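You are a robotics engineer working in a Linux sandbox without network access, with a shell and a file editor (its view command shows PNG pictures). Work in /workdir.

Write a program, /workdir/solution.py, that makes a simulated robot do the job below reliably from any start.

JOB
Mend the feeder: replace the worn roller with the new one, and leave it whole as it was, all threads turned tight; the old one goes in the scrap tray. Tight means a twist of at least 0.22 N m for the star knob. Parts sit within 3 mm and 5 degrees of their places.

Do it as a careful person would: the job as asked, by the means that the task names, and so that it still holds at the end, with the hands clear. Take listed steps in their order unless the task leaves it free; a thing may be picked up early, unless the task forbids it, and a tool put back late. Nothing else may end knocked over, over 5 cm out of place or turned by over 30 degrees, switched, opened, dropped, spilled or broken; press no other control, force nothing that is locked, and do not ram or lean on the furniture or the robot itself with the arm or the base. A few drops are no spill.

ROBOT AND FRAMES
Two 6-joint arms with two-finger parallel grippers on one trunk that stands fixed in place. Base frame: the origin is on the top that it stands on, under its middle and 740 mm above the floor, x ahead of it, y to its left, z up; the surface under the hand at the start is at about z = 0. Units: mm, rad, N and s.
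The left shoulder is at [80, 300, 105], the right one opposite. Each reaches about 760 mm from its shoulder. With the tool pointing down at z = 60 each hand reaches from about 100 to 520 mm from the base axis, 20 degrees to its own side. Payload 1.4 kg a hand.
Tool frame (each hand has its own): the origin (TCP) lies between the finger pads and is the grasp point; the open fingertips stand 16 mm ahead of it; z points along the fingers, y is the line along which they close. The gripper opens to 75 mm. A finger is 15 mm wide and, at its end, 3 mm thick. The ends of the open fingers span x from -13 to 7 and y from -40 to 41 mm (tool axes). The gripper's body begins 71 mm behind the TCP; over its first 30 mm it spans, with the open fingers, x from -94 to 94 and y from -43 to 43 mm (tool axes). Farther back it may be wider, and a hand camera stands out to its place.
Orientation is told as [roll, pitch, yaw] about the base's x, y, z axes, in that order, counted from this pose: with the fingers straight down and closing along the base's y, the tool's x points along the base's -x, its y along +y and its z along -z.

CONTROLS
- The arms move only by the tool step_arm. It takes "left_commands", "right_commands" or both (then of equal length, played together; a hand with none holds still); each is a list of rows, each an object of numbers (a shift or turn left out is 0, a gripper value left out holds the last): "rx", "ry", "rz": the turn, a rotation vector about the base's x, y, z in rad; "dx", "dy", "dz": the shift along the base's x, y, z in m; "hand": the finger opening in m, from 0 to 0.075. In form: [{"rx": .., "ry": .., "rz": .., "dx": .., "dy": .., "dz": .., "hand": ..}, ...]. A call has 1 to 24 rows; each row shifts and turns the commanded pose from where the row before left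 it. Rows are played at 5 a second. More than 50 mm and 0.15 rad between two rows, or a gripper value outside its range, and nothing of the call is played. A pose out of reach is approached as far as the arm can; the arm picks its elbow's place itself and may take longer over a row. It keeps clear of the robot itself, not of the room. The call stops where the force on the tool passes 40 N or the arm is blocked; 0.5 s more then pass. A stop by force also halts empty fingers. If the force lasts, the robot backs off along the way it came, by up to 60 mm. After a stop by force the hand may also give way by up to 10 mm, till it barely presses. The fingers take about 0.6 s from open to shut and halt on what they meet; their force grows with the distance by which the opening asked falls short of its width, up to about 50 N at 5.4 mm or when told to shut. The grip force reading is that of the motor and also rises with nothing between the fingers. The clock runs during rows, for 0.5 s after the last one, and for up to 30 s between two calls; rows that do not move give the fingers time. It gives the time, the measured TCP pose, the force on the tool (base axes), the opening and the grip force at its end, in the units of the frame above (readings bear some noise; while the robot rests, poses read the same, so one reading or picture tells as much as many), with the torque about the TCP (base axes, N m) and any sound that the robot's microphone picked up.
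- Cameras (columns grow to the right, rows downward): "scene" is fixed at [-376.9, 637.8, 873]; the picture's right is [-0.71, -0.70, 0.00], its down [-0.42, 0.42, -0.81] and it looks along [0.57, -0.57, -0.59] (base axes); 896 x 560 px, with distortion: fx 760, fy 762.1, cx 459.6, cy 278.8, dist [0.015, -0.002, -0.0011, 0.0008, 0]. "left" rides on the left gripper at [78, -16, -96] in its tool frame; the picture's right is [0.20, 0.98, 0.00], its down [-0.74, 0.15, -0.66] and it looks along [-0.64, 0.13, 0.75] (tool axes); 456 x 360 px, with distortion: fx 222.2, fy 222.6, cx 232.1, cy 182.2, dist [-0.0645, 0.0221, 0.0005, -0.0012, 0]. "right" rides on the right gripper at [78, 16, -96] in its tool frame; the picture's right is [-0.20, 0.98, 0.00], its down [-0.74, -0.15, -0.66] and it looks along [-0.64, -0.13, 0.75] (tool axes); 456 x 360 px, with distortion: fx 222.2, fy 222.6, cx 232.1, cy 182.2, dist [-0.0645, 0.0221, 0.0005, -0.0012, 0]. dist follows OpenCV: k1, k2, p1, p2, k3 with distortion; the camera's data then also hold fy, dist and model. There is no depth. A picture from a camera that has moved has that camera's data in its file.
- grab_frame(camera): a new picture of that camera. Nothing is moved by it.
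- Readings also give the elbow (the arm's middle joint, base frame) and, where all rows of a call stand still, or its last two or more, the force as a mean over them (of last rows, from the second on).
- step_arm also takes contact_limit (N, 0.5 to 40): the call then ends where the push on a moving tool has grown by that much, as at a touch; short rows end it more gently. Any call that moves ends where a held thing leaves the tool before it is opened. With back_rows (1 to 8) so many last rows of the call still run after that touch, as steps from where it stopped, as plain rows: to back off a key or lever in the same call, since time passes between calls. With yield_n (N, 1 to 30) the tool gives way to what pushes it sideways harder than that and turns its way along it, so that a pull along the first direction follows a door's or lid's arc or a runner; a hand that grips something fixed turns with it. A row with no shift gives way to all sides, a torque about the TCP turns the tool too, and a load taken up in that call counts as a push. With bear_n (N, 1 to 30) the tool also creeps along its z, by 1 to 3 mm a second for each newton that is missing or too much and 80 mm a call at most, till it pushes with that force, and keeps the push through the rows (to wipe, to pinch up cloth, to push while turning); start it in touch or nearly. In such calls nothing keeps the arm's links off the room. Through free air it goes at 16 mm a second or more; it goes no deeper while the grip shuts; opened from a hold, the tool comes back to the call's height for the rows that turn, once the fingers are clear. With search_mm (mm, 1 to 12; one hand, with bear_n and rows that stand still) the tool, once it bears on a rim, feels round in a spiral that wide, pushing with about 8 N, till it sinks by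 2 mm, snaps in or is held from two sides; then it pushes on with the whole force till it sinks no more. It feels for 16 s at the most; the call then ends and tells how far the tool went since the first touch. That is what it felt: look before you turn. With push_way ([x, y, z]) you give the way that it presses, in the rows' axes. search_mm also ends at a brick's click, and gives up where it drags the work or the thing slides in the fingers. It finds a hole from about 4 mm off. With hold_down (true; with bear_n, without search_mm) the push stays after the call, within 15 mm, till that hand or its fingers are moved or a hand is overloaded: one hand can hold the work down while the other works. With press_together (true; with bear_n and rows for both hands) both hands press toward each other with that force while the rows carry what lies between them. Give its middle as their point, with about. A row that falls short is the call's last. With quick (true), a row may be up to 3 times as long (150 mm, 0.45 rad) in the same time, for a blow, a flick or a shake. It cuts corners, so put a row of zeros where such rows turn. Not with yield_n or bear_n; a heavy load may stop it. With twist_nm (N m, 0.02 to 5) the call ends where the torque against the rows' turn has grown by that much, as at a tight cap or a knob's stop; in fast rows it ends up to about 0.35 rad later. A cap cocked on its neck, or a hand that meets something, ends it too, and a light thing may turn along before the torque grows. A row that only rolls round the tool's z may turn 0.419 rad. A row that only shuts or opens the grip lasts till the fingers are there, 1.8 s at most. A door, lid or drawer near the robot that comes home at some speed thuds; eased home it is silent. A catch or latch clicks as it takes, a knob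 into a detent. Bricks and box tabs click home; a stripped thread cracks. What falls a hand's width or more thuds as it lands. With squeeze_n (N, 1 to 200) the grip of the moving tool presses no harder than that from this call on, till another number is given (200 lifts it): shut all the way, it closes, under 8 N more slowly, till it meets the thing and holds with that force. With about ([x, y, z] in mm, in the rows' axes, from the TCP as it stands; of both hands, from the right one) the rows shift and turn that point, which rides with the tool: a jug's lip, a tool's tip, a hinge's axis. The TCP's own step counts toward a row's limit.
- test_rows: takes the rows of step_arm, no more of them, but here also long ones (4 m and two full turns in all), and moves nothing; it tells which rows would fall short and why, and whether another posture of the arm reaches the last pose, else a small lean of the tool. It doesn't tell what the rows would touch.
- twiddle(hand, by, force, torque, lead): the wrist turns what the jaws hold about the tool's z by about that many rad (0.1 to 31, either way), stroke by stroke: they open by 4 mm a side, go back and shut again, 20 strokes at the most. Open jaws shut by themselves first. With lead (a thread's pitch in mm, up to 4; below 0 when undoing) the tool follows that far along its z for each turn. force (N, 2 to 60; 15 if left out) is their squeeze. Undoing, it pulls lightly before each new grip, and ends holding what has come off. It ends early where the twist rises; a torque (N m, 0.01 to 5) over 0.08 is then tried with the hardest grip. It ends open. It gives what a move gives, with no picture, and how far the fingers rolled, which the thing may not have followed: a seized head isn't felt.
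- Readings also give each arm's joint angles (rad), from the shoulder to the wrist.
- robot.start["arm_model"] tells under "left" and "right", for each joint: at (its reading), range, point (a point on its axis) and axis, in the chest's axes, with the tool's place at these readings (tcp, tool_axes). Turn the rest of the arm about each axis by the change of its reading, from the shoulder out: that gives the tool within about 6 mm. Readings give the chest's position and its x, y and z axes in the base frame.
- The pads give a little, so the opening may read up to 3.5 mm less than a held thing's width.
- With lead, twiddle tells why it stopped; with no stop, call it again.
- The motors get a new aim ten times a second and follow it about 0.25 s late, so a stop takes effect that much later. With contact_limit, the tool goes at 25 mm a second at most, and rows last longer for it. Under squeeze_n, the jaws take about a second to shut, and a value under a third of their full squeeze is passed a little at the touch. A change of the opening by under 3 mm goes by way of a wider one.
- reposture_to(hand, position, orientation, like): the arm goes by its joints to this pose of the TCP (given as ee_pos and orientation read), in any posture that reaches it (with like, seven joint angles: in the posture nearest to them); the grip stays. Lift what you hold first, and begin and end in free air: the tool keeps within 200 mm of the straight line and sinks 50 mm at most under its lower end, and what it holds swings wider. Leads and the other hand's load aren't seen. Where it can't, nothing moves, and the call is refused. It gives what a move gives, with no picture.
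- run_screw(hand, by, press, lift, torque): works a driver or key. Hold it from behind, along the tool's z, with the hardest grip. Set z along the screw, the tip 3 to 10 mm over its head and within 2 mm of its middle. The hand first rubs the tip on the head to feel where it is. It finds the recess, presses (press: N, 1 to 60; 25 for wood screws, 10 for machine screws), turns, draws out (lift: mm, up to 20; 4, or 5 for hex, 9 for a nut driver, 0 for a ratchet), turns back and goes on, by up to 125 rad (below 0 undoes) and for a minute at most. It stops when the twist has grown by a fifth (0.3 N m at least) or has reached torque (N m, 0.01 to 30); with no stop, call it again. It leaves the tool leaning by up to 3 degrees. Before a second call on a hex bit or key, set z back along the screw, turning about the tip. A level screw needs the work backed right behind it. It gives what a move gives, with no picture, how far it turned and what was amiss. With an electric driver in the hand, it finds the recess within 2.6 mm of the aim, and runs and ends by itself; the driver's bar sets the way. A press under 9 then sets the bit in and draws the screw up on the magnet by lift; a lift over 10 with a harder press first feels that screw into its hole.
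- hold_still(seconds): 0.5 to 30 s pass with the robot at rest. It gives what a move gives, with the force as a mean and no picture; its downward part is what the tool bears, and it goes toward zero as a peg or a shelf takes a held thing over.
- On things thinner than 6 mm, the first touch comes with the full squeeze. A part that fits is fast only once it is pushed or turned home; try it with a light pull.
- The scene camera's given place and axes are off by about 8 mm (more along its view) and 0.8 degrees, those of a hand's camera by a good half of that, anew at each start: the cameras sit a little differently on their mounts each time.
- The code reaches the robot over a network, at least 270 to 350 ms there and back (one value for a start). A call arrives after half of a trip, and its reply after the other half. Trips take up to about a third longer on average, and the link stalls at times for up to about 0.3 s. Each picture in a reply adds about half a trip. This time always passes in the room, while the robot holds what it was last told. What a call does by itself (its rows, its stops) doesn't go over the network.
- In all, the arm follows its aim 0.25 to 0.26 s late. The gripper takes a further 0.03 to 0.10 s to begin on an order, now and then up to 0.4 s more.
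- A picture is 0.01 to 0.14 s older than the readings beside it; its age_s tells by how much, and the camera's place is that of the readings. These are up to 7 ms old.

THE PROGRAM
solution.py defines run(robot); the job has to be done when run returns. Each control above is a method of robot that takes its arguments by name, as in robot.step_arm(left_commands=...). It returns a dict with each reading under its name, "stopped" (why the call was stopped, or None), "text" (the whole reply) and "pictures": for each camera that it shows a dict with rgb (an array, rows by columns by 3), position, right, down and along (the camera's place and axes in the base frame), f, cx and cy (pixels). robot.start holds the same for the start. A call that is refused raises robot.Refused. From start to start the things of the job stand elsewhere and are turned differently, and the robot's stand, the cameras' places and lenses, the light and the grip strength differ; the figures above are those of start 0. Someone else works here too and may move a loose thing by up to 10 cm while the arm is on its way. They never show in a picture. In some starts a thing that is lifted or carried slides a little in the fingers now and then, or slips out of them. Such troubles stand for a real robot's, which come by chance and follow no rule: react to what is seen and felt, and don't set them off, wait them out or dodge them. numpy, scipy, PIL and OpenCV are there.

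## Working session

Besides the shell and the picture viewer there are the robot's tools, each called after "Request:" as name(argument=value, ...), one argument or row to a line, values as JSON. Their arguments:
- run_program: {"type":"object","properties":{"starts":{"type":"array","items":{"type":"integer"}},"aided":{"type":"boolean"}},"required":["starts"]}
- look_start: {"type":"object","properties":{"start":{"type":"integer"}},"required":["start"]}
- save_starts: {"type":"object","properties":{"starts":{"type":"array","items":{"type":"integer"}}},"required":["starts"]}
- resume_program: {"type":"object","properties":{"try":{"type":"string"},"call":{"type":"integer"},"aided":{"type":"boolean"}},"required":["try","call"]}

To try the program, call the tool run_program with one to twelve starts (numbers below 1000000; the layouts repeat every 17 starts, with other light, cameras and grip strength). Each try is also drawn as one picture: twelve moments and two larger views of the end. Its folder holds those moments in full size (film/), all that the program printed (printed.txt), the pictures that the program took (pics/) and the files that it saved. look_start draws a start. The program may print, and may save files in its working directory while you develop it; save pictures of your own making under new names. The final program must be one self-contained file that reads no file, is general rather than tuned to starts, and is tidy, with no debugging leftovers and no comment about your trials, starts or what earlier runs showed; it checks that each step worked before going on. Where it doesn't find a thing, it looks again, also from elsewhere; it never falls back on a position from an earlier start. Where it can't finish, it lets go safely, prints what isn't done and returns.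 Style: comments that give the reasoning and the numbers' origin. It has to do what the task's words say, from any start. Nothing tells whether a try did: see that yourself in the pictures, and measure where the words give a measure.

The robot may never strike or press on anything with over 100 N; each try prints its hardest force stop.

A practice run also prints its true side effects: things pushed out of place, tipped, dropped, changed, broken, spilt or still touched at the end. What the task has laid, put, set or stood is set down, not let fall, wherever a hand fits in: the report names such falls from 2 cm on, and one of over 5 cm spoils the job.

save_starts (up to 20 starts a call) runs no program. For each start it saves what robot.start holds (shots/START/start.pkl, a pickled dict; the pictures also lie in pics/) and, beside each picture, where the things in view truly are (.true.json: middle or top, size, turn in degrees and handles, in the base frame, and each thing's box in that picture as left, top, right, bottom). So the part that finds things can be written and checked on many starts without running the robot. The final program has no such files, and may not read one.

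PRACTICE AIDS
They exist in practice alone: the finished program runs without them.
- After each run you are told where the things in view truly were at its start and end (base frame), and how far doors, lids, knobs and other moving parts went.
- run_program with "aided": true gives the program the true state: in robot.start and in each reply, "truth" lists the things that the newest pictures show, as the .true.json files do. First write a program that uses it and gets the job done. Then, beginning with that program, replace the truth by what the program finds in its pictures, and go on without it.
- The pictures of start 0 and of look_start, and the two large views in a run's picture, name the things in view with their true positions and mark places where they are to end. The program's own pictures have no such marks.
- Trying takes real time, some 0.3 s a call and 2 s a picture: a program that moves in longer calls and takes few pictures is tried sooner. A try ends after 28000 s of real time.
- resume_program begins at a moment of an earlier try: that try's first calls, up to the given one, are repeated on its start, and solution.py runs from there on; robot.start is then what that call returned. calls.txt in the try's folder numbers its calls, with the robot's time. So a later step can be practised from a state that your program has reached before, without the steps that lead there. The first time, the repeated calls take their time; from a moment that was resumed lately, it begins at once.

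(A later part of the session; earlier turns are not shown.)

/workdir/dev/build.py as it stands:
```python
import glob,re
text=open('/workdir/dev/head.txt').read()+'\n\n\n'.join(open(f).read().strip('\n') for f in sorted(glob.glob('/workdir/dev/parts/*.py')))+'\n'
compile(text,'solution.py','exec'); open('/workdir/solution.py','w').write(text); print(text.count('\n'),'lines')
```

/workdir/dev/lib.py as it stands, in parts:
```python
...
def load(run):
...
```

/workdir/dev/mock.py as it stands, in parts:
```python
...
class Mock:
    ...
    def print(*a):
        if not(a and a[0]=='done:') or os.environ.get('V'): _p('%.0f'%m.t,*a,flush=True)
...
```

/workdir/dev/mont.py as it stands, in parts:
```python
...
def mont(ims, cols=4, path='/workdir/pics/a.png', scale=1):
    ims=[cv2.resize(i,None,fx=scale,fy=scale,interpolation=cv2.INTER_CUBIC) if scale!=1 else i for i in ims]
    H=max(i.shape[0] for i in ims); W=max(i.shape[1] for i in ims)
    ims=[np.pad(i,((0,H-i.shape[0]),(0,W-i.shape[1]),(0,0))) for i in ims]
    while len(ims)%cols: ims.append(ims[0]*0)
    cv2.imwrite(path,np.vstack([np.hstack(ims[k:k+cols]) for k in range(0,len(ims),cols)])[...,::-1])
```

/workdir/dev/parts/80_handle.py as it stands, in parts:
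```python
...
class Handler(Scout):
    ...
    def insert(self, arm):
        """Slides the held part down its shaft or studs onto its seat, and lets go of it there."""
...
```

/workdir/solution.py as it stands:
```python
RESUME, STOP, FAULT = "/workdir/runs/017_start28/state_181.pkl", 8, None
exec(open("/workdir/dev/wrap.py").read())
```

```bash
cd /workdir; cp -r dev/parts dev/parts_024; python3 dev/build.py; awk 'length>125' solution.py | wc -l; awk 'length>120' solution.py | wc -l; python3 -m pyflakes solution.py 2>&1 | head; pgrep -af mock | head -3; cat dev/wrap.py; cat dev/dev.sh
```

```text
2230 lines
15
28
python3.13: No module named pyflakes
# development wrapper: runs the parts with tracing and logs.  solution.py:  RESUME=None; exec(open('/workdir/dev/wrap.py').read())
import sys,types,glob,time,pickle,builtins,traceback,os
S=types.ModuleType('sol'); sys.modules['sol']=S; G=S.__dict__
for _f in sorted(glob.glob('/workdir/dev/parts/*.py')): exec(compile(open(_f).read(),_f,'exec'),G)
G['time']=time; exec(open('/workdir/dev/spy.py').read(),G)
np=S.np; np.set_printoptions(precision=2,suppress=True,linewidth=200)
KINDS={n:v for n,v in G.items() if isinstance(v,S.Kind)}
SHARED={**KINDS,**{n+'.solids':k.solids for n,k in KINDS.items()},'FRAME':S.FRAME}
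class Rec:
    def __init__(s,robot): s.r=robot; s.Refused=robot.Refused; s.start=robot.start; s.n=0; s.t=robot.start.get('t',0); s.log=open('log.pkl','wb'); s.truth=robot.start.get('truth')
    def put(s,**e): pickle.dump(dict(e,n=s.n,t=s.t),s.log); s.log.flush()
    def __getattr__(s,name):
        def f(**k):
            r=getattr(s.r,name)(**k); s.n+=1; s.t=r.get('t',s.t); s.truth=r.get('truth',s.truth)
            s.put(what='call',name=name,args=k,reply={a:b for a,b in r.items() if a!='pictures' or name=='grab_frame'})
            if r.get('stopped'): G['print']('   STOP',r['stopped'])
            snd=[l for l in r.get('text','').split('\n') if 'sound' in l.lower() or 'heard' in l.lower()]
            if snd: G['print']('   SOUND',snd)
            return r
        return f
def kname(k): return next(n for n,v in KINDS.items() if v is k)
def run(robot):
    rec=Rec(robot); out=open('trace.txt','w')
    def pr(*a):
        line=f'{rec.t:.0f} #{rec.n} '+' '.join(map(str,a)); out.write(line+'\n'); out.flush()
        if not str(a[0]).startswith(' '): builtins.print(line)
    G['print']=pr; SHARED['robot']=rec
    rec.put(what='start',start=robot.start)
    _look=S.Scout.look
    def look(self,arm,rough=False):
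        before=arm.true(); v=_look(self,arm,rough); sh,tu=S.gap(before,arm.true())
        rec.put(what='look',side=arm.side,T=v.T,fixed=v.fixed,tool=arm.true(),mount=arm.mount,width=arm.width(),errors=arm.errors,frame=self.bench.frame.T,held=arm.held and arm.held.name,in_hand=arm.in_hand,
                parts=[(p.name,kname(p.kind),p.state,p.T) for p in self.bench.parts])
        pr('     look',arm.side,'fixed' if v.fixed else 'NOT FIXED','%.2f/%d'%G.get('last_fit',(0,0)),'moved',sh.round(1),np.degrees(tu).round(1),
           *(['held %.2f'%G.get('held_fit',-1),S.twist_of(arm.in_hand@S.inv(arm.taken_as),S.GRIP_POINT)*[1,1,1,57,57,57]] if arm.held else []))
        return v
    S.Scout.look=look
    _align=S.align
    def align(*a,**k):
        f=_align(*a,**k)
        if k.get('camera'): G['last_fit']=(f.share,f.count)
        if a[1] and a[1][0].name=='held' and len(a[5])==5: G['held_fit']=f.share
        return f
    G['align']=align
    ids={id(v):n for n,v in SHARED.items()}
    class Pk(pickle.Pickler):
        def persistent_id(s,o): return ids.get(id(o))
    class Un(pickle.Unpickler):
        def persistent_load(s,n): return SHARED[n]
    _see=S.Job.see_through
    def see(self,step,*parts):
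        if step.__name__ in('take_off','scrap','put_on'):
            if id(self.first_views) not in ids: pickle.dump(self.first_views,open('first.pkl','wb')); ids[id(self.first_views)]='first'
            k=[s[1:] for s in _steps(self)].index((step,*parts)); Pk(open(f'state_{rec.n}.pkl','wb')).dump((k,self.__dict__)); pr('  STATE',k,'call',rec.n)
        return _see(self,step,*parts)
    _steps=S.Job.steps; S.Job.see_through=see
    if RESUME:
        SHARED['first']=pickle.load(open(os.path.dirname(RESUME)+'/first.pkl','rb'))
        k,d=Un(open(RESUME,'rb')).load()
        if 'left_ee_pos' in robot.start and robot.start['t']>d['link'].reading['t']+2:
            d['link'].reading=robot.start
            for a in d['arms']: a.aim=a.read(); a.command=a.read()
        for n,v in S.Bench([a.foot for a in d['arms']]).__dict__.items(): d['bench'].__dict__.setdefault(n,v)
        S.Job.__init__=lambda self,robot: self.__dict__.update(d); S.Job.survey=lambda self:None; S.Job.steps=lambda self:_steps(self)[k:STOP]
    t=time.time()
    try: S.run(rec)
    except Exception: pr(traceback.format_exc())
    pr('END real %.0f cpu %.0f'%(time.time()-t,time.process_time()))
#!/bin/bash
# dev.sh [RESUME] [STOP] [FAULT]: makes solution.py the tracing wrapper
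printf 'RESUME, STOP, FAULT = %s, %s, %s\nexec(open("/workdir/dev/wrap.py").read())\n' "${1:-None}" "${2:-None}" "${3:-None}" > /workdir/solution.py
```

Request:
run_program(
  starts=[30,31,32,33],
)

```text
start 30: the program ran to its end; ended at 692 s after 280 calls; force stops 0; side effects: none; picture: runs/024_start30/film.png
truly, at the start (base frame, mm): rubber roller middle [370.0, 210.0, 43.0], turned -90.0 degrees; brass collar middle [370.0, 210.0, 73.0], turned -90.0 degrees; new roller middle [215.0, 49.0, 21.0], turned 145.0 degrees; brass collar middle [370.0, 150.0, 73.0], turned -90.0 degrees; rubber roller middle [370.0, 90.0, 43.0], turned -90.0 degrees; brass collar middle [370.0, 90.0, 73.0], turned -90.0 degrees; bridge bar middle [370.0, 150.0, 90.0], turned -90.0 degrees; star knob middle [370.0, 265.0, 110.0], turned -90.0 degrees; star knob middle [370.0, 35.0, 110.0], turned -90.0 degrees; worn roller middle [370.0, 150.0, 43.0], turned -90.0 degrees; scrap tray top [223.0, -136.0, 4.0], turned -71.0 degrees; leaflet middle [594.0, 168.0, 133.0], turned -86.0 degrees; scrap tray middle [223.0, -136.0, 18.0], turned -71.0 degrees; edge band roll middle [700.0, -350.0, 11.0], turned -65.0 degrees
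truly, at the end (base frame, mm): rubber roller middle [370.0, 210.0, 43.0], turned -90.0 degrees; new roller middle [370.0, 150.0, 43.0], turned 115.0 degrees; rubber roller middle [370.0, 90.0, 43.0], turned -90.0 degrees; bridge bar middle [370.0, 150.0, 90.0], turned -90.0 degrees; star knob middle [370.0, 265.0, 110.0], turned -10.0 degrees; worn roller middle [225.0, -139.0, 25.0], turned 0.0 degrees; scrap tray top [223.0, -136.0, 4.0], turned -71.0 degrees; scrap tray middle [223.0, -136.0, 18.0], turned -71.0 degrees
done: take off the left knob
done: take off the right knob
done: take off the bar
done: take off the collar
done: put the worn roller in the scrap tray
done: put on the new roller
done: put on the collar
done: put on the bar
done: put on the right knob
done: put on the left knob

start 31: the program ran to its end; ended at 852 s after 375 calls; force stops 0; side effects: none; picture: runs/024_start31/film.png
truly, at the start (base frame, mm): rubber roller middle [370.0, 110.0, 43.0], turned -90.0 degrees; brass collar middle [370.0, 110.0, 73.0], turned -90.0 degrees; new roller middle [273.0, 200.0, 21.0], turned -72.0 degrees; brass collar middle [370.0, 50.0, 73.0], turned -90.0 degrees; rubber roller middle [370.0, -10.0, 43.0], turned -90.0 degrees; brass collar middle [370.0, -10.0, 73.0], turned -90.0 degrees; bridge bar middle [370.0, 50.0, 90.0], turned -90.0 degrees; star knob middle [370.0, 165.0, 110.0], turned -90.0 degrees; star knob middle [370.0, -65.0, 110.0], turned -90.0 degrees; worn roller middle [370.0, 50.0, 43.0], turned -90.0 degrees; scrap tray top [416.0, -234.0, 4.0], turned -66.0 degrees; scrap tray middle [416.0, -234.0, 18.0], turned -66.0 degrees; leaflet middle [667.0, 106.0, 133.0], turned -88.0 degrees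; edge band roll middle [700.0, -450.0, 11.0], turned -65.0 degrees
truly, at the end (base frame, mm): rubber roller middle [370.0, 110.0, 43.0], turned -90.0 degrees; brass collar middle [370.0, 110.0, 73.0], turned -90.0 degrees; new roller middle [370.0, 50.0, 43.0], turned -89.0 degrees; brass collar middle [370.0, 50.0, 73.0], turned -121.0 degrees; rubber roller middle [370.0, -10.0, 43.0], turned -90.0 degrees; brass collar middle [370.0, -10.0, 73.0], turned -90.0 degrees; bridge bar middle [370.0, 50.0, 90.0], turned -90.0 degrees; star knob middle [370.0, 165.0, 110.0], turned -27.0 degrees; worn roller middle [418.0, -235.0, 25.0], turned -136.0 degrees; scrap tray top [416.0, -234.0, 4.0], turned -66.0 degrees; scrap tray middle [416.0, -234.0, 18.0], turned -66.0 degrees
done: take off the left knob
done: take off the right knob
done: take off the bar
done: take off the collar
done: put the worn roller in the scrap tray
the new roller does not go onto its seat
done: put on the new roller
done: put on the collar
done: put on the bar
done: put on the right knob
done: put on the left knob

start 32: the program ran to its end; ended at 699 s after 278 calls; force stops 0; side effects: none; picture: runs/024_start32/film.png
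truly, at the start (base frame, mm): rubber roller middle [370.0, 210.0, 43.0], turned -90.0 degrees; brass collar middle [370.0, 210.0, 73.0], turned -90.0 degrees; new roller middle [196.0, 204.0, 21.0], turned -132.0 degrees; brass collar middle [370.0, 150.0, 73.0], turned -90.0 degrees; rubber roller middle [370.0, 90.0, 43.0], turned -90.0 degrees; brass collar middle [370.0, 90.0, 73.0], turned -90.0 degrees; bridge bar middle [370.0, 150.0, 90.0], turned -90.0 degrees; star knob middle [370.0, 265.0, 110.0], turned -90.0 degrees; star knob middle [370.0, 35.0, 110.0], turned -90.0 degrees; worn roller middle [370.0, 150.0, 43.0], turned -90.0 degrees; scrap tray top [293.0, -160.0, 4.0], turned -82.0 degrees; leaflet middle [579.0, 223.0, 133.0], turned -100.0 degrees; scrap tray middle [293.0, -160.0, 18.0], turned -82.0 degrees; edge band roll middle [700.0, -350.0, 11.0], turned -65.0 degrees
truly, at the end (base frame, mm): rubber roller middle [370.0, 210.0, 43.0], turned -90.0 degrees; brass collar middle [370.0, 210.0, 73.0], turned -90.0 degrees; new roller middle [370.0, 150.0, 43.0], turned 166.0 degrees; brass collar middle [370.0, 150.0, 73.0], turned -60.0 degrees; rubber roller middle [370.0, 90.0, 43.0], turned -90.0 degrees; brass collar middle [370.0, 90.0, 73.0], turned -90.0 degrees; bridge bar middle [370.0, 149.0, 90.0], turned -90.0 degrees; star knob middle [370.0, 265.0, 110.0], turned -11.0 degrees; star knob middle [370.0, 35.0, 110.0], turned -42.0 degrees; worn roller middle [272.0, -141.0, 25.0], turned -44.0 degrees; scrap tray top [293.0, -160.0, 4.0], turned -82.0 degrees; scrap tray middle [293.0, -160.0, 18.0], turned -82.0 degrees
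done: take off the left knob
done: take off the right knob
done: take off the bar
done: take off the collar
done: put the worn roller in the scrap tray
done: put on the new roller
done: put on the collar
done: put on the bar
done: put on the right knob
done: put on the left knob

start 33: the program ran to its end; ended at 690 s after 271 calls; force stops 0; side effects: none; picture: runs/024_start33/film.png
truly, at the start (base frame, mm): rubber roller middle [370.0, 260.0, 43.0], turned -90.0 degrees; brass collar middle [370.0, 260.0, 73.0], turned -90.0 degrees; new roller middle [236.0, 478.0, 21.0], turned -41.0 degrees; brass collar middle [370.0, 200.0, 73.0], turned -90.0 degrees; rubber roller middle [370.0, 140.0, 43.0], turned -90.0 degrees; brass collar middle [370.0, 140.0, 73.0], turned -90.0 degrees; bridge bar middle [370.0, 200.0, 90.0], turned -90.0 degrees; star knob middle [370.0, 315.0, 110.0], turned -90.0 degrees; star knob middle [370.0, 85.0, 110.0], turned -90.0 degrees; worn roller middle [370.0, 200.0, 43.0], turned -90.0 degrees; scrap tray top [264.0, -119.0, 4.0], turned -123.0 degrees; scrap tray middle [264.0, -119.0, 18.0], turned -123.0 degrees; leaflet middle [594.0, 131.0, 133.0], turned -92.0 degrees; edge band roll middle [700.0, -300.0, 11.0], turned -65.0 degrees
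truly, at the end (base frame, mm): rubber roller middle [370.0, 260.0, 43.0], turned -90.0 degrees; brass collar middle [370.0, 260.0, 73.0], turned -90.0 degrees; new roller middle [370.0, 200.0, 43.0], turned -173.0 degrees; brass collar middle [370.0, 200.0, 73.0], turned -93.0 degrees; rubber roller middle [370.0, 140.0, 43.0], turned -90.0 degrees; brass collar middle [370.0, 140.0, 73.0], turned -90.0 degrees; bridge bar middle [369.0, 200.0, 90.0], turned -90.0 degrees; star knob middle [370.0, 315.0, 110.0], turned -179.0 degrees; star knob middle [370.0, 85.0, 110.0], turned -36.0 degrees; worn roller middle [265.0, -117.0, 25.0], turned -134.0 degrees; scrap tray middle [264.0, -119.0, 18.0], turned -123.0 degrees
done: take off the left knob
done: take off the right knob
done: take off the bar
done: take off the collar
done: put the worn roller in the scrap tray
done: put on the new roller
done: put on the collar
done: put on the bar
done: put on the right knob
done: put on the left knob
```

View /workdir/runs/024_start31/film.png

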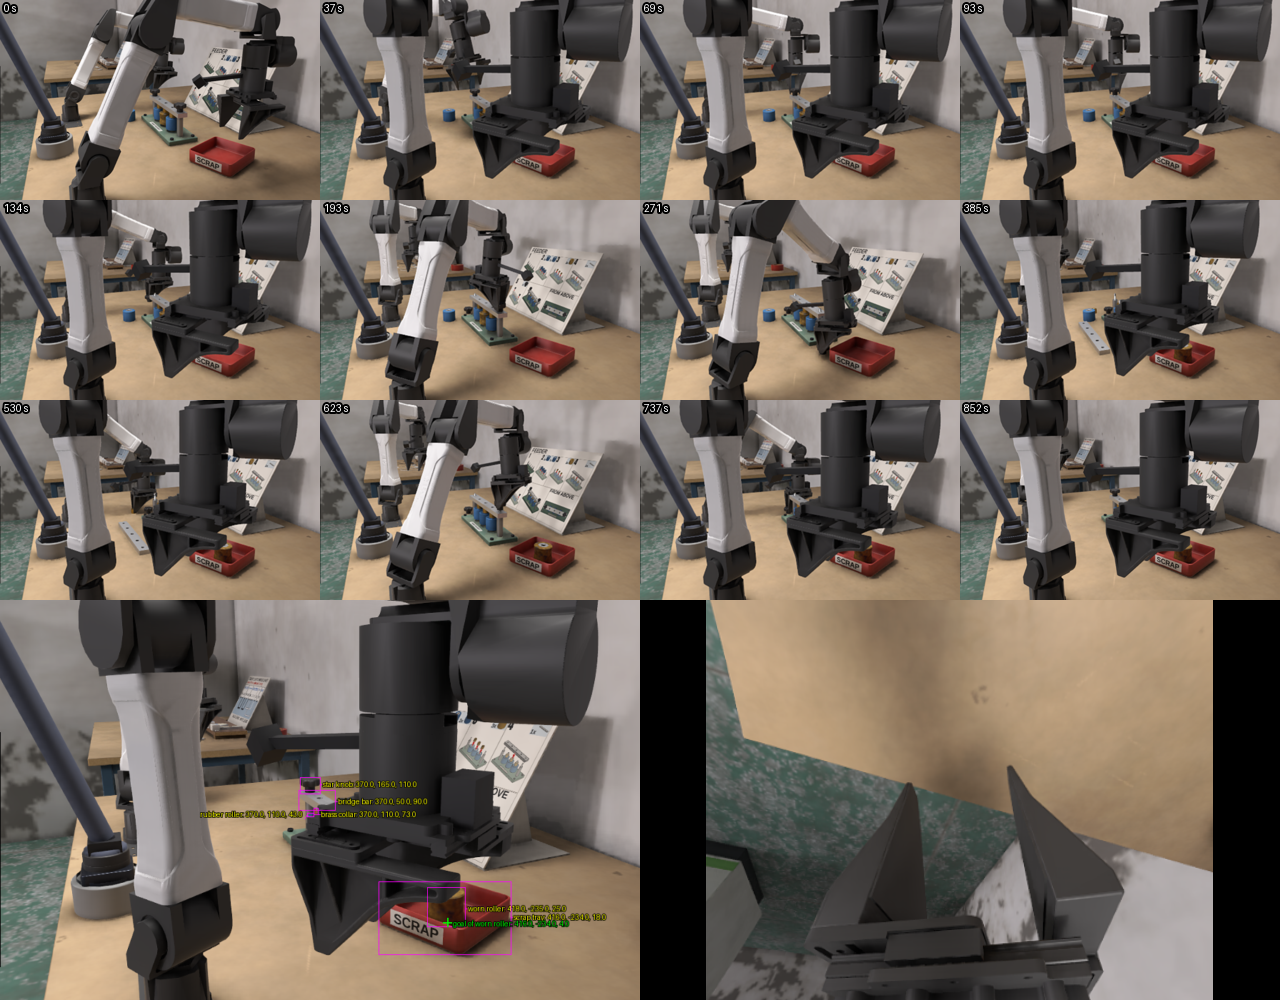

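```bash
cd /workdir; ls runs/024_start31; cat runs/024_start31/calls.txt | sed -n 150,260p | cut -c1-170; for l in $(seq 8 16); do echo "== $l"; grep -E 'MOCK|RESULT|Error|^[0-9]+ [a-z]' /tmp/mk/c_$l.txt | grep -v -E 'done:|slide' | tail -8; done
```

```text
calls.txt
film
film.png
pics
printed.txt
solution.py
150 384.9 s step_arm
151 390.6 s step_arm
152 390.9 s grab_frame
153 394.1 s step_arm
154 394.4 s grab_frame
155 395.8 s step_arm
156 397.5 s step_arm
157 399.3 s step_arm
158 399.8 s grab_frame
159 403.4 s step_arm
160 403.7 s grab_frame
161 405.1 s step_arm
162 406.1 s step_arm
163 407.2 s step_arm
164 408.2 s step_arm
165 408.5 s grab_frame
166 409.9 s step_arm
167 410.2 s grab_frame
168 412.0 s step_arm
169 417.8 s step_arm
170 418.9 s step_arm
171 420.5 s step_arm
172 420.8 s grab_frame
173 422.2 s step_arm
174 423.2 s step_arm
175 424.2 s step_arm
176 425.3 s step_arm
177 425.6 s grab_frame
178 427.0 s step_arm
179 428.4 s step_arm
180 429.4 s step_arm
181 430.4 s step_arm
182 430.8 s grab_frame
183 432.1 s step_arm
184 433.1 s step_arm
185 434.2 s step_arm
186 435.3 s step_arm
187 435.6 s grab_frame
188 436.9 s step_arm
189 437.9 s step_arm
190 439.0 s step_arm
191 440.1 s step_arm
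192 440.4 s grab_frame
193 442.1 s step_arm
194 447.8 s step_arm
195 448.9 s step_arm
196 450.3 s step_arm
197 450.7 s grab_frame
198 452.0 s step_arm
199 453.1 s step_arm
200 454.1 s step_arm
201 455.2 s step_arm
202 455.5 s grab_frame
203 456.9 s step_arm
204 458.0 s step_arm
205 459.0 s step_arm
206 460.2 s step_arm
207 460.6 s grab_frame
208 461.9 s step_arm
209 462.9 s step_arm
210 463.2 s grab_frame
211 464.9 s step_arm
212 470.6 s step_arm
213 471.7 s step_arm
214 473.1 s step_arm
215 473.4 s test_rows
216 476.7 s step_arm
217 477.0 s grab_frame
218 480.2 s step_arm
219 481.7 s step_arm
220 482.7 s step_arm
221 483.9 s step_arm
222 485.7 s step_arm
223 486.0 s grab_frame
224 486.7 s test_rows
225 488.3 s step_arm
226 488.6 s grab_frame
227 491.3 s step_arm
228 491.6 s grab_frame
229 493.0 s step_arm
230 494.7 s step_arm
231 496.6 s step_arm
232 496.9 s grab_frame
233 501.2 s step_arm
234 501.5 s grab_frame
235 502.9 s step_arm
236 503.9 s step_arm
237 504.2 s grab_frame
238 505.7 s step_arm
239 506.8 s step_arm
240 507.8 s step_arm
241 508.8 s step_arm
242 509.1 s grab_frame
243 510.6 s step_arm
244 514.8 s step_arm
245 516.0 s step_arm
246 517.2 s step_arm
247 521.9 s step_arm
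248 522.2 s grab_frame
249 525.4 s step_arm
250 525.7 s grab_frame
251 527.1 s step_arm
252 528.1 s step_arm
253 529.9 s step_arm
254 531.7 s step_arm
255 532.0 s grab_frame
256 536.6 s step_arm
257 536.9 s grab_frame
258 538.3 s step_arm
259 539.5 s step_arm
260 540.5 s step_arm
== 8
70    MOCK moved new [-47.45  45.26   0.  ]
218    MOCK moved tray [  9.25 -49.12   0.  ]
245 there is no free place for the bar
342 the new roller was not where it had been
RESULT ['8', '7', 'msd'] ('OK', [0.32, 0.43]) tests 5 sim 637 calls 270 pics 71 cpu 33 (mock 18)
== 9
278    MOCK moved tray [ 51.44 -66.54   0.  ]
297    MOCK moved collar1 [  6.71 -31.51   0.  ]
364 the collar was not where it had been
539    MOCK drop knob1 [312.58 467.09  17.5 ] 90.0
539 the left knob slipped out of the fingers
RESULT ['9', '7', 'msd'] ('OK', [0.32, 0.32]) tests 8 sim 701 calls 310 pics 81 cpu 48 (mock 21)
== 10
115    MOCK moved new [-31.51 -39.14   0.  ]
314    MOCK moved bar [ 6.61 33.75  0.  ]
345 the new roller was not where it had been
407 the bar was not where it had been
RESULT ['10', '7', 'msd'] ('OK', [0.32, 0.43]) tests 3 sim 661 calls 280 pics 73 cpu 41 (mock 19)
== 11
208    MOCK drop knob0 [298.13  92.74  25.67] 64.0
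208 the right knob slipped out of the fingers
227 no hand can get hold of the right knob
227 no hand can get hold of the right knob
227 no hand can get hold of the right knob
227 no hand can get hold of the right knob
227 no hand can get hold of the right knob
RESULT ['11', '7', 'msd'] (('FAIL', ['new', 'knob0', 'knob1', 'worn']), [0.0, 0.0]) tests 0 sim 227 calls 79 pics 21 cpu 14 (mock 6)
== 12
80    MOCK moved new [-61.43  11.64   0.  ]
261    MOCK drop collar1 [360.19 202.34  16.3 ] 0.0
261 the collar slipped out of the fingers
298    MOCK moved new [-44.84   9.79   0.  ]
345 the new roller was not where it had been
420 the bar has turned in the fingers
RESULT ['12', '7', 'msd'] ('OK', [0.43, 0.43]) tests 6 sim 679 calls 299 pics 76 cpu 44 (mock 20)
== 13
293    MOCK moved knob0 [21.2  -0.07  0.  ]
295    MOCK t=295 OUT of reach [ 225.36 -137.31   93.36]
317    MOCK moved knob0 [-14.18   1.07   0.  ]
344    MOCK drop collar1 [221.91  24.25   0.  ] 0.0
344 the collar slipped out of the fingers
RESULT ['13', '7', 'msd'] ('OK', [0.43, 0.43]) tests 2 sim 625 calls 272 pics 68 cpu 32 (mock 18)
== 14
63    MOCK moved new [17.68 69.53  0.  ]
253    MOCK moved new [-54.41  27.17   0.  ]
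358 the new roller was not where it had been
426    MOCK drop bar [271.72 112.63   0.  ] 8.537736462515939e-07
426 the bar slipped out of the fingers
RESULT ['14', '7', 'msd'] ('OK', [0.32, 0.43]) tests 14 sim 692 calls 306 pics 76 cpu 44 (mock 17)
== 15
343    MOCK drop collar1 [156.68  62.7    0.  ] 0.0
343 the collar slipped out of the fingers
350    MOCK moved knob0 [-34.39  16.32   0.  ]
426 the right knob was not where it had been
RESULT ['15', '7', 'msd'] ('OK', [0.43, 0.43]) tests 5 sim 640 calls 285 pics 73 cpu 36 (mock 18)
== 16
360    MOCK moved knob1 [14.48 10.65  0.  ]
372    MOCK drop bar [282.78 266.45   0.  ] 1.4787793334710982e-06
372 the bar slipped out of the fingers
RESULT ['16', '7', 'msd'] ('OK', [0.43, 0.43]) tests 6 sim 623 calls 272 pics 68 cpu 36 (mock 18)
```

```bash
cd /workdir; ls runs/024_start31/pics | grep png | tr '\n' ' '; cat dev/mont.py; cat dev/lib.py
```

```text
000_left.png 000_right.png 000_scene.png 007_scene.png 010_left.png 012_left.png 016_left.png 018_left.png 021_left.png 022_scene.png 024_left.png 027_left.png 060_left.png 063_left.png 070_left.png 072_right.png 074_right.png 079_right.png 082_right.png 084_right.png 087_right.png 089_right.png 117_right.png 120_right.png 127_right.png 132_left.png 134_left.png 139_left.png 141_left.png 148_left.png 150_left.png 152_left.png 157_left.png 159_left.png 165_left.png 170_right.png 172_right.png 178_right.png 180_right.png 186_right.png 190_left.png 192_left.png 196_left.png 198_left.png 204_left.png 206_left.png 211_left.png 216_left.png 222_left.png 227_left.png 232_left.png 237_left.png 243_left.png 248_left.png 251_left.png 259_left.png 265_left.png 268_left.png 270_left.png 274_left.png 276_left.png 280_left.png 285_left.png 291_left.png 293_left.png 299_left.png 301_left.png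 306_left.png 312_left.png 314_left.png 320_left.png 322_left.png 327_left.png 336_right.png 338_right.png 342_right.png 344_right.png 349_right.png 353_right.png 380_right.png 384_left.png 386_left.png 393_left.png 395_left.png 399_left.png 426_left.png import numpy as np, cv2
def mont(ims, cols=4, path='/workdir/pics/a.png', scale=1):
    ims=[cv2.resize(i,None,fx=scale,fy=scale,interpolation=cv2.INTER_CUBIC) if scale!=1 else i for i in ims]
    H=max(i.shape[0] for i in ims); W=max(i.shape[1] for i in ims)
    ims=[np.pad(i,((0,H-i.shape[0]),(0,W-i.shape[1]),(0,0))) for i in ims]
    while len(ims)%cols: ims.append(ims[0]*0)
    cv2.imwrite(path,np.vstack([np.hstack(ims[k:k+cols]) for k in range(0,len(ims),cols)])[...,::-1])
import glob,time,pickle,json,sys
sys.path.insert(0,'/workdir/dev')
for _f in sorted(glob.glob('/workdir/dev/parts/*.py')): exec(compile(open(_f).read(),_f,'exec'))
from mont import *
np.set_printoptions(precision=2,suppress=True,linewidth=200)
_bench={}
def mkview(pic,key=None):
    v=View(pic); raw=log_colour(v.rgb); b=bench_colour(v,raw)
    if b is None: b=_bench[key]
    _bench[key]=b; v.colour=(raw-b).astype(np.float32); v.bench=b; return v
def thing(truth,name,near=None):
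    c=[t for t in truth if t['name']==name and 'centre' in t]
    if near is not None: c.sort(key=lambda t:np.linalg.norm(np.array(t['centre'])[:2]-np.array(near)[:2]))
    return c[0] if c else None
def draw(v,targets,items,k=1,gamma=0.7):
    a=cv2.resize((255*(v.rgb/255.)**gamma).astype('uint8'),None,fx=k,fy=k,interpolation=cv2.INTER_CUBIC)
    e=visible_edges(v,targets,items,2.5) if targets else None
    if e is not None:
        off,found=find_edges(v,e[1],e[2],e[3],2)
        for u,g in zip(e[1],found&(np.abs(off)<1)): cv2.circle(a,tuple(((u+0.5)*k-0.5).round().astype(int).tolist()),0 if k<3 else 1,(0,255,0) if g else (255,0,0),-1)
    return a
LAY={0:((370,-50),(387,272),(395,-341)),1:((370,50),(203,98),(246,-147)),2:((370,300),(324,503),(226,122)),3:((270,300),(126,509),(193,38)),4:((320,250),(202,508),(166,39)),5:((370,50),(357,286),(206,-167)),6:((370,250),(350,496),(300,-91)),7:((370,50),(242,107),(255,-141)),8:((320,300),(211,426),(223,20)),9:((320,300),(134,441),(155,48)),10:((370,50),(354,341),(209,-226)),11:((320,200),(255,461),(275,-47)),12:((320,250),(201,410),(319,-23)),13:((370,150),(215,49),(223,-136)),14:((370,50),(273,200),(416,-234)),15:((370,150),(196,204),(293,-160)),16:((370,200),(236,478),(264,-119))}
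def load(run):
    f=open(f'/workdir/runs/{run}/log.pkl','rb'); L=[]
    try:
        while True: L.append(pickle.load(f))
    except EOFError: pass
    pic=None
    for e in L:
        if e['what']=='call' and e['name']=='grab_frame': pic=e['reply']['pictures']; tr=e['reply'].get('truth')
        if e['what']=='look': e['pic']=pic[e['side']]; e['truth']=tr
    return L
def look_at(L,n):
    e=[e for e in L if e['what']=='look' and e['n']==n][0]; v=mkview(e['pic'],e['side']); v.T=e['T']
    items=[Item('feeder',FRAME,e['frame'])]+[Item('held' if st=='held' else nm,globals()[k].solids,T) for nm,k,st,T in e['parts'] if st!='lost']
    return e,v,items,gripper_items(e['tool'],e['width'])
def calls(L,a,b):
    for e in L:
        if e['what']=='call' and a<=e['n']<=b and e['name']=='step_arm':
            k=e['args']; h='left' if 'left_commands' in k else 'right'; rows=k[h+'_commands']; r=e['reply']
            print(e['n'],h,len(rows),{x:y for x,y in k.items() if 'comm' not in x},'d',np.round([1000*sum(w.get(x,0) for w in rows) for x in('dx','dy','dz')],1),'rz%.0f'%np.degrees(sum(w.get('rz',0) for w in rows)),
                  '->',r[h+'_ee_pos'],np.degrees(r[h+'_orientation']).round(1),'F',r[h+'_contact_force'],'M',r[h+'_ft_torque'],'w',r[h+'_width'],(r['stopped'] or '')[:40])
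def state(run,n):
    "the job as the wrapper pickled it, without a robot"
    KINDS={k:v for k,v in globals().items() if isinstance(v,Kind)}
    SH={**KINDS,**{k+'.solids':v.solids for k,v in KINDS.items()},'FRAME':FRAME,'robot':None}
    class Un(pickle.Unpickler):
        def persistent_load(s,k): return SH[k]
        def find_class(s,m,k): return globals()[k] if m=='sol' else super().find_class(m,k)
    SH['first']=Un(open(f'/workdir/runs/{run}/first.pkl','rb')).load()
    job=Job.__new__(Job); job.__dict__.update(Un(open(f'/workdir/runs/{run}/state_{n}.pkl','rb')).load()[1]); return job
def view_at(job,L,n):
    "picture n of the log, as the job would have had it"
    c=[e for e in L if e['what']=='call' and e['n']<=n]; job.link.reading=[e for e in c if e['name']!='grab_frame'][-1]['reply']
    cam=c[-1]['args']['camera']; v=job.link.view(cam,c[-1]['reply']['pictures'][cam])
    if cam=='scene': v.robot=job.own_parts(); return job.trued(v)
    e=[e for e in L if e['what']=='look' and e['n']==n][0]; a=job.arms[cam=='right']; a.errors=e['errors']; a.last_fix=a.read(); v.T=e['T']; v.robot=job.own_parts(); return v
```

```bash
cd /workdir; python3 - <<'E'
import sys; sys.path.insert(0,'dev')
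from mont import *
ims=[]
for n in (196,198,204,206,211,216,222,227,232,237,243,248,251,259,265,268,270,274,276,280):
    a=cv2.imread(f'runs/024_start31/pics/{n:03d}_left.png')[...,::-1].copy(); cv2.putText(a,str(n),(5,20),0,0.7,(255,255,0),2); ims.append(a)
mont(ims,4)
E
cat runs/024_start31/pics/211_left.json; cat runs/024_start31/printed.txt
```

```text
{"position": [354.2, 122.9, 227.7], "right": [0.9936, 0.1118, 0.0167], "down": [0.067, -0.7015, 0.7095], "along": [0.091, -0.7038, -0.7045], "f": 222.2, "cx": 232.1, "cy": 182.2, "fy": 222.6, "dist": [-0.0645, 0.0221, 0.0005, -0.0012, 0], "model": "radial", "age_s": 0.018}done: take off the left knob
done: take off the right knob
done: take off the bar
done: take off the collar
done: put the worn roller in the scrap tray
the new roller does not go onto its seat
done: put on the new roller
done: put on the collar
done: put on the bar
done: put on the right knob
done: put on the left knob
```

View /workdir/pics/a.png

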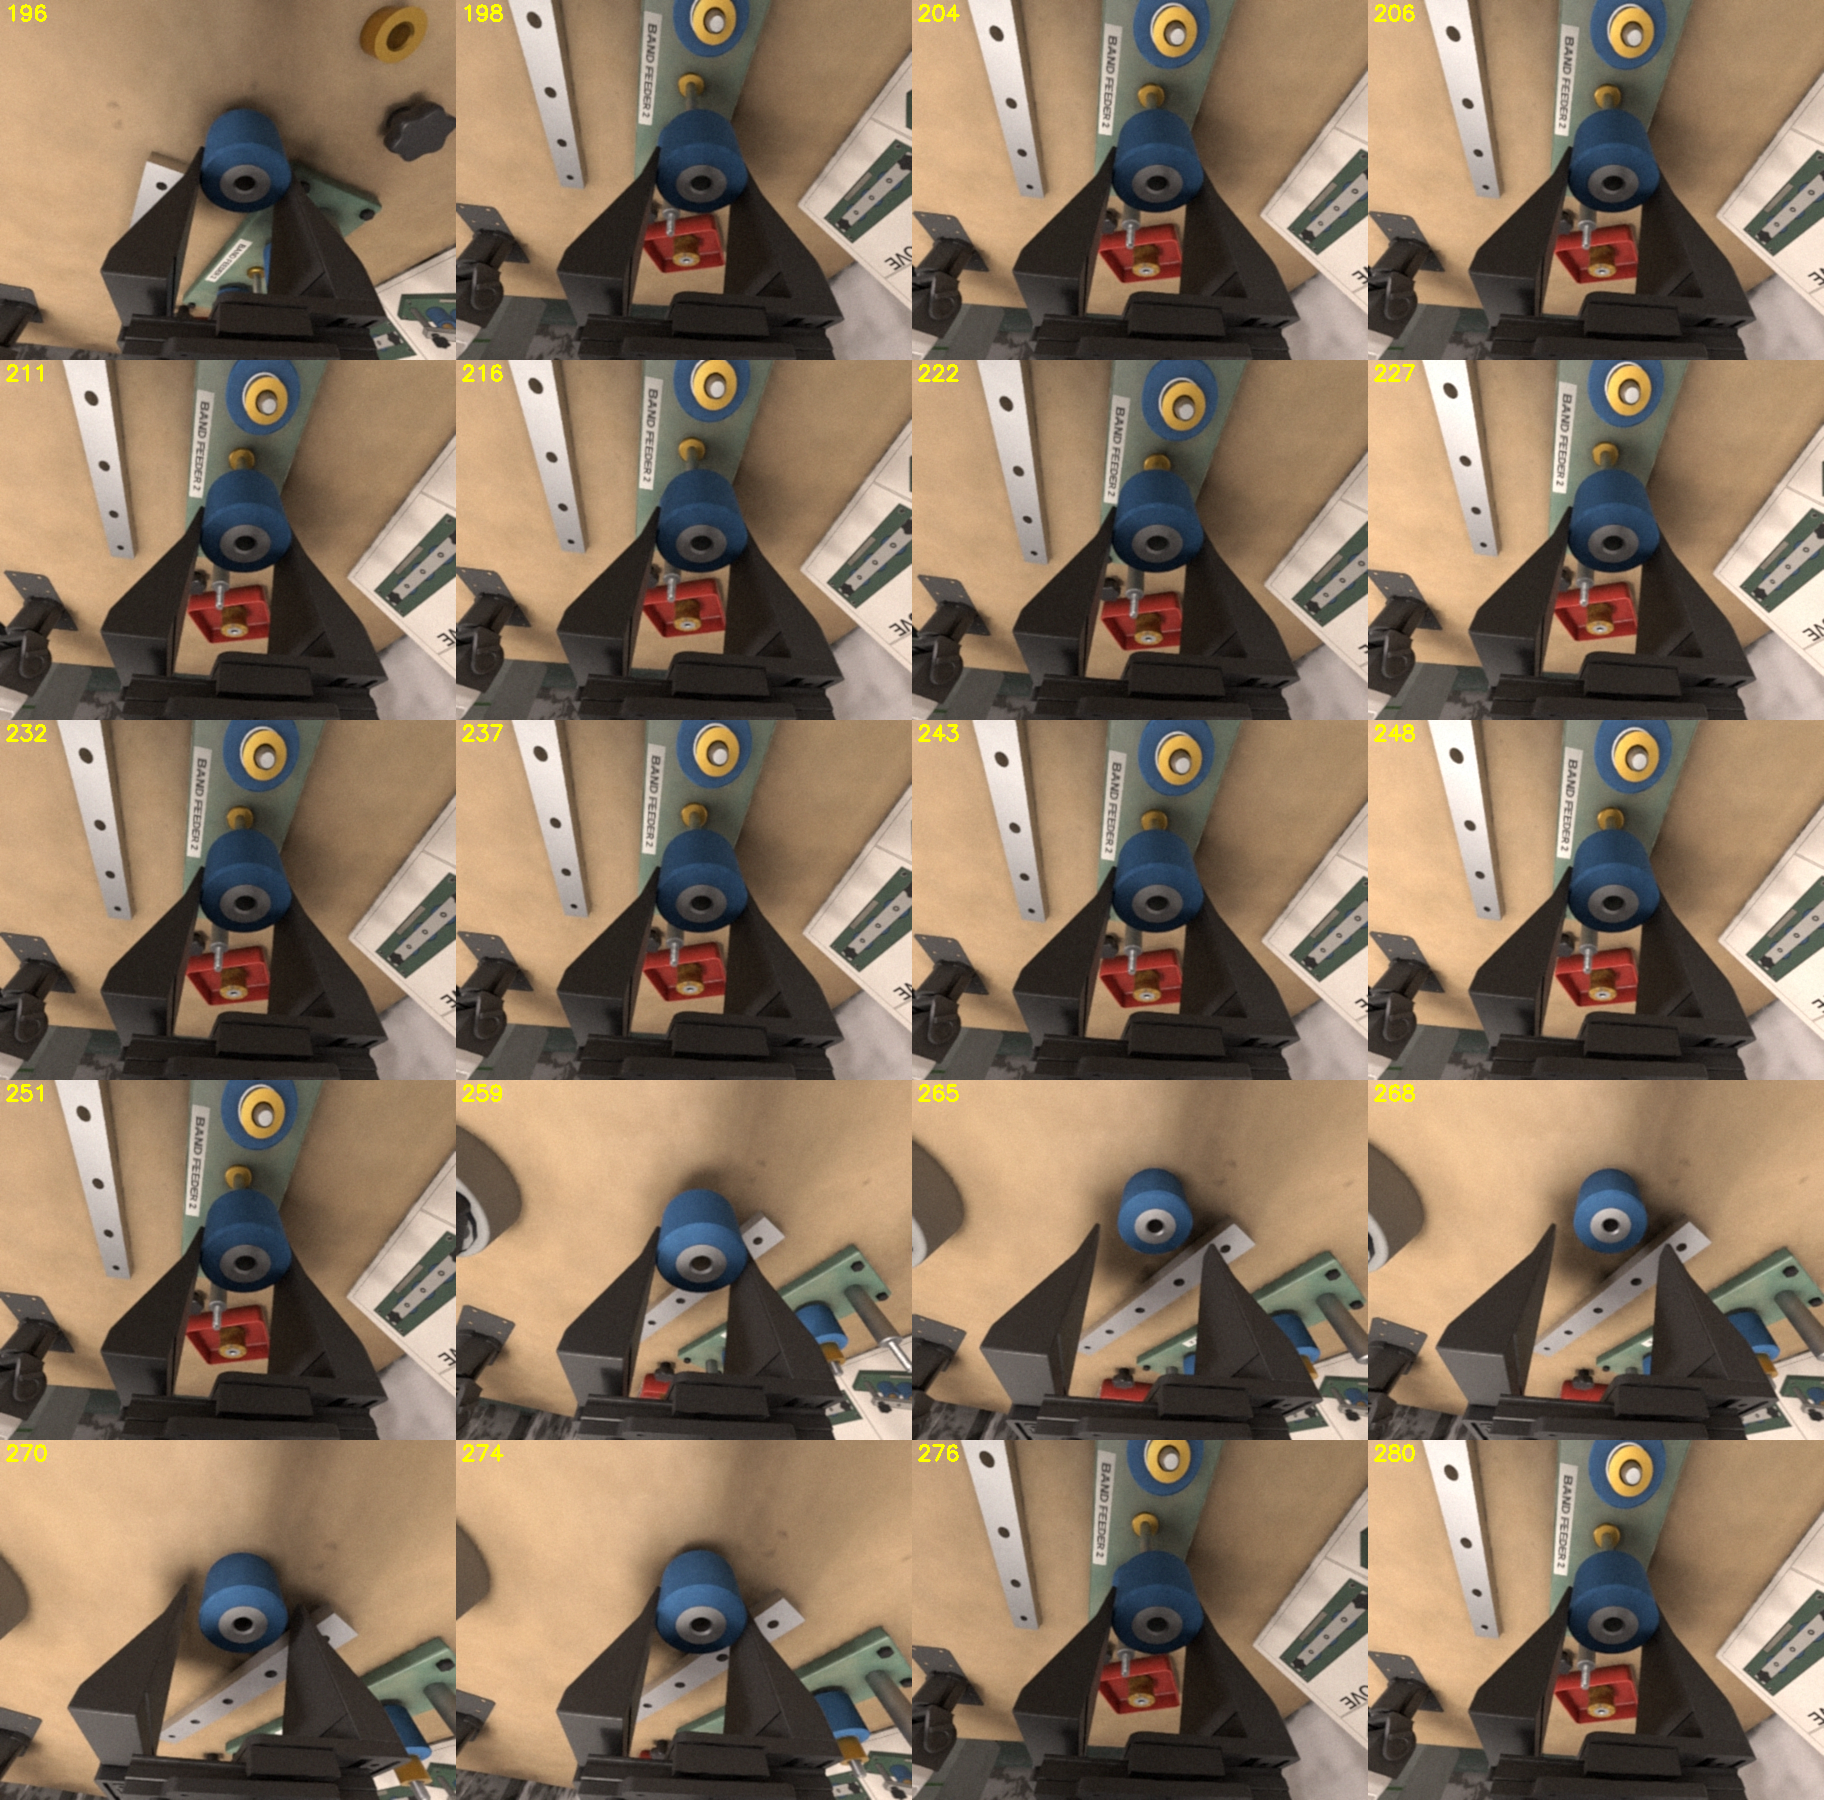

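```bash
cd /workdir; python3 - <<'E'
import json,numpy as np
np.set_printoptions(precision=3,suppress=True)
for n in (196,198,204,206,211,216,222,227,232,237,243,248,251,259,265,268,270,274,276,280,285,291,293,299,301,306,312):
    j=json.load(open(f'runs/024_start31/pics/{n:03d}_left.json'))
    R=np.array([j['right'],j['down'],j['along']]).T
    M=np.array([[0.2,0.98,0],[-0.74,0.15,-0.66],[-0.64,0.13,0.75]]).T
    Rt=R@M.T; tcp=np.array(j['position'])-Rt@[78,-16,-96]
    print(n,j['position'],tcp.round(1),Rt[:,2],Rt[:,1])
E
ls runs/024_start31/film; cat runs/024_start31/calls.txt | sed -n 1,12p
```

```text
196 [242.7, 264.6, 143.8] [274.1 186.3  52.9] [ 0.023 -0.047 -0.998] [0.984 0.176 0.016]
198 [357.5, 118.0, 230.9] [371.   30.7 143.8] [ 0.048 -0.091 -0.994] [ 0.995 -0.083  0.057]
204 [357.0, 119.5, 226.2] [367.9  34.4 136.6] [ 0.028 -0.065 -0.997] [ 0.995 -0.094  0.035]
206 [357.1, 120.8, 225.0] [368.2  36.  135.2] [ 0.024 -0.063 -0.997] [ 0.996 -0.088  0.031]
211 [354.2, 122.9, 227.7] [365.3  37.9 138. ] [ 0.024 -0.065 -0.997] [ 0.996 -0.087  0.031]
216 [358.3, 118.9, 228.2] [370.5  32.6 139.9] [ 0.037 -0.079 -0.995] [ 0.995 -0.088  0.046]
222 [354.1, 122.4, 222.2] [363.7  38.8 131.1] [ 0.008 -0.049 -0.998] [ 0.996 -0.089  0.014]
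227 [356.5, 119.3, 227.7] [368.8  34.  138.5] [ 0.036 -0.068 -0.996] [ 0.995 -0.085  0.043]
232 [356.4, 119.7, 224.9] [367.5  35.3 134.7] [ 0.025 -0.058 -0.997] [ 0.995 -0.089  0.032]
237 [356.9, 120.5, 227.8] [368.5  35.4 138.3] [ 0.033 -0.066 -0.996] [ 0.995 -0.092  0.041]
243 [354.9, 120.6, 223.3] [365.4  36.8 132.4] [ 0.018 -0.051 -0.998] [ 0.996 -0.088  0.024]
248 [356.3, 120.1, 222.5] [367.   35.6 132.3] [ 0.016 -0.059 -0.997] [ 0.996 -0.084  0.023]
251 [356.7, 118.9, 225.3] [368.4  34.3 135.3] [ 0.031 -0.06  -0.997] [ 0.995 -0.088  0.037]
259 [109.0, 178.7, 184.6] [155.  109.4  92.6] [-0.017 -0.06  -0.997] [ 0.904  0.425 -0.039]
265 [107.6, 174.8, 161.3] [154.9 103.4  71.5] [ 0.002 -0.079 -0.996] [ 0.907  0.419 -0.03 ]
268 [109.7, 175.4, 163.9] [154.8 103.8  73.2] [-0.006 -0.07  -0.997] [ 0.916  0.399 -0.032]
270 [108.8, 176.6, 129.5] [154.3 106.3  38. ] [-0.012 -0.064 -0.997] [ 0.91   0.412 -0.036]
274 [108.2, 173.8, 143.7] [156.9 104.5  53.1] [-0.002 -0.071 -0.996] [ 0.895  0.444 -0.032]
276 [358.4, 118.1, 230.9] [372.9  31.5 143.3] [ 0.054 -0.084 -0.994] [ 0.995 -0.077  0.062]
280 [358.2, 120.1, 224.8] [369.5  35.2 135.1] [ 0.026 -0.064 -0.997] [ 0.996 -0.087  0.033]
285 [357.3, 121.2, 222.3] [368.   37.  131.8] [ 0.015 -0.056 -0.997] [ 0.996 -0.084  0.022]
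291 [233.1, 282.3, 157.9] [315.8 289.5  65.8] [ 0.041 -0.03  -0.998] [ 0.076  0.997 -0.025]
293 [234.7, 277.4, 114.1] [317.4 287.8  22.2] [ 0.045 -0.029 -0.998] [ 0.035  0.999 -0.026]
299 [235.6, 278.8, 128.1] [319.  285.5  36.5] [ 0.047 -0.026 -0.998] [ 0.086  0.996 -0.021]
301 [303.5, 93.4, 216.5] [369.8  36.9 128.2] [ 0.041 -0.081 -0.995] [ 0.763  0.646 -0.019]
306 [305.2, 94.1, 208.5] [369.8  38.7 118.3] [ 0.026 -0.063 -0.997] [ 0.767  0.641 -0.019]
312 [219.0, 94.3, 154.7] [230.    1.5  73.1] [-0.001 -0.158 -0.986] [ 0.998 -0.059  0.01 ]
00_0s.png
01_37s.png
02_69s.png
03_93s.png
04_134s.png
05_193s.png
06_271s.png
07_385s.png
08_530s.png
09_623s.png
10_737s.png
11_852s.png
1 1.6 s step_arm
2 5.7 s step_arm
3 7.2 s step_arm
4 11.1 s step_arm
5 11.5 s grab_frame
6 18.7 s step_arm
7 19.0 s grab_frame
8 20.8 s step_arm
9 21.2 s grab_frame
10 27.3 s step_arm
11 28.4 s step_arm
12 28.7 s grab_frame
```

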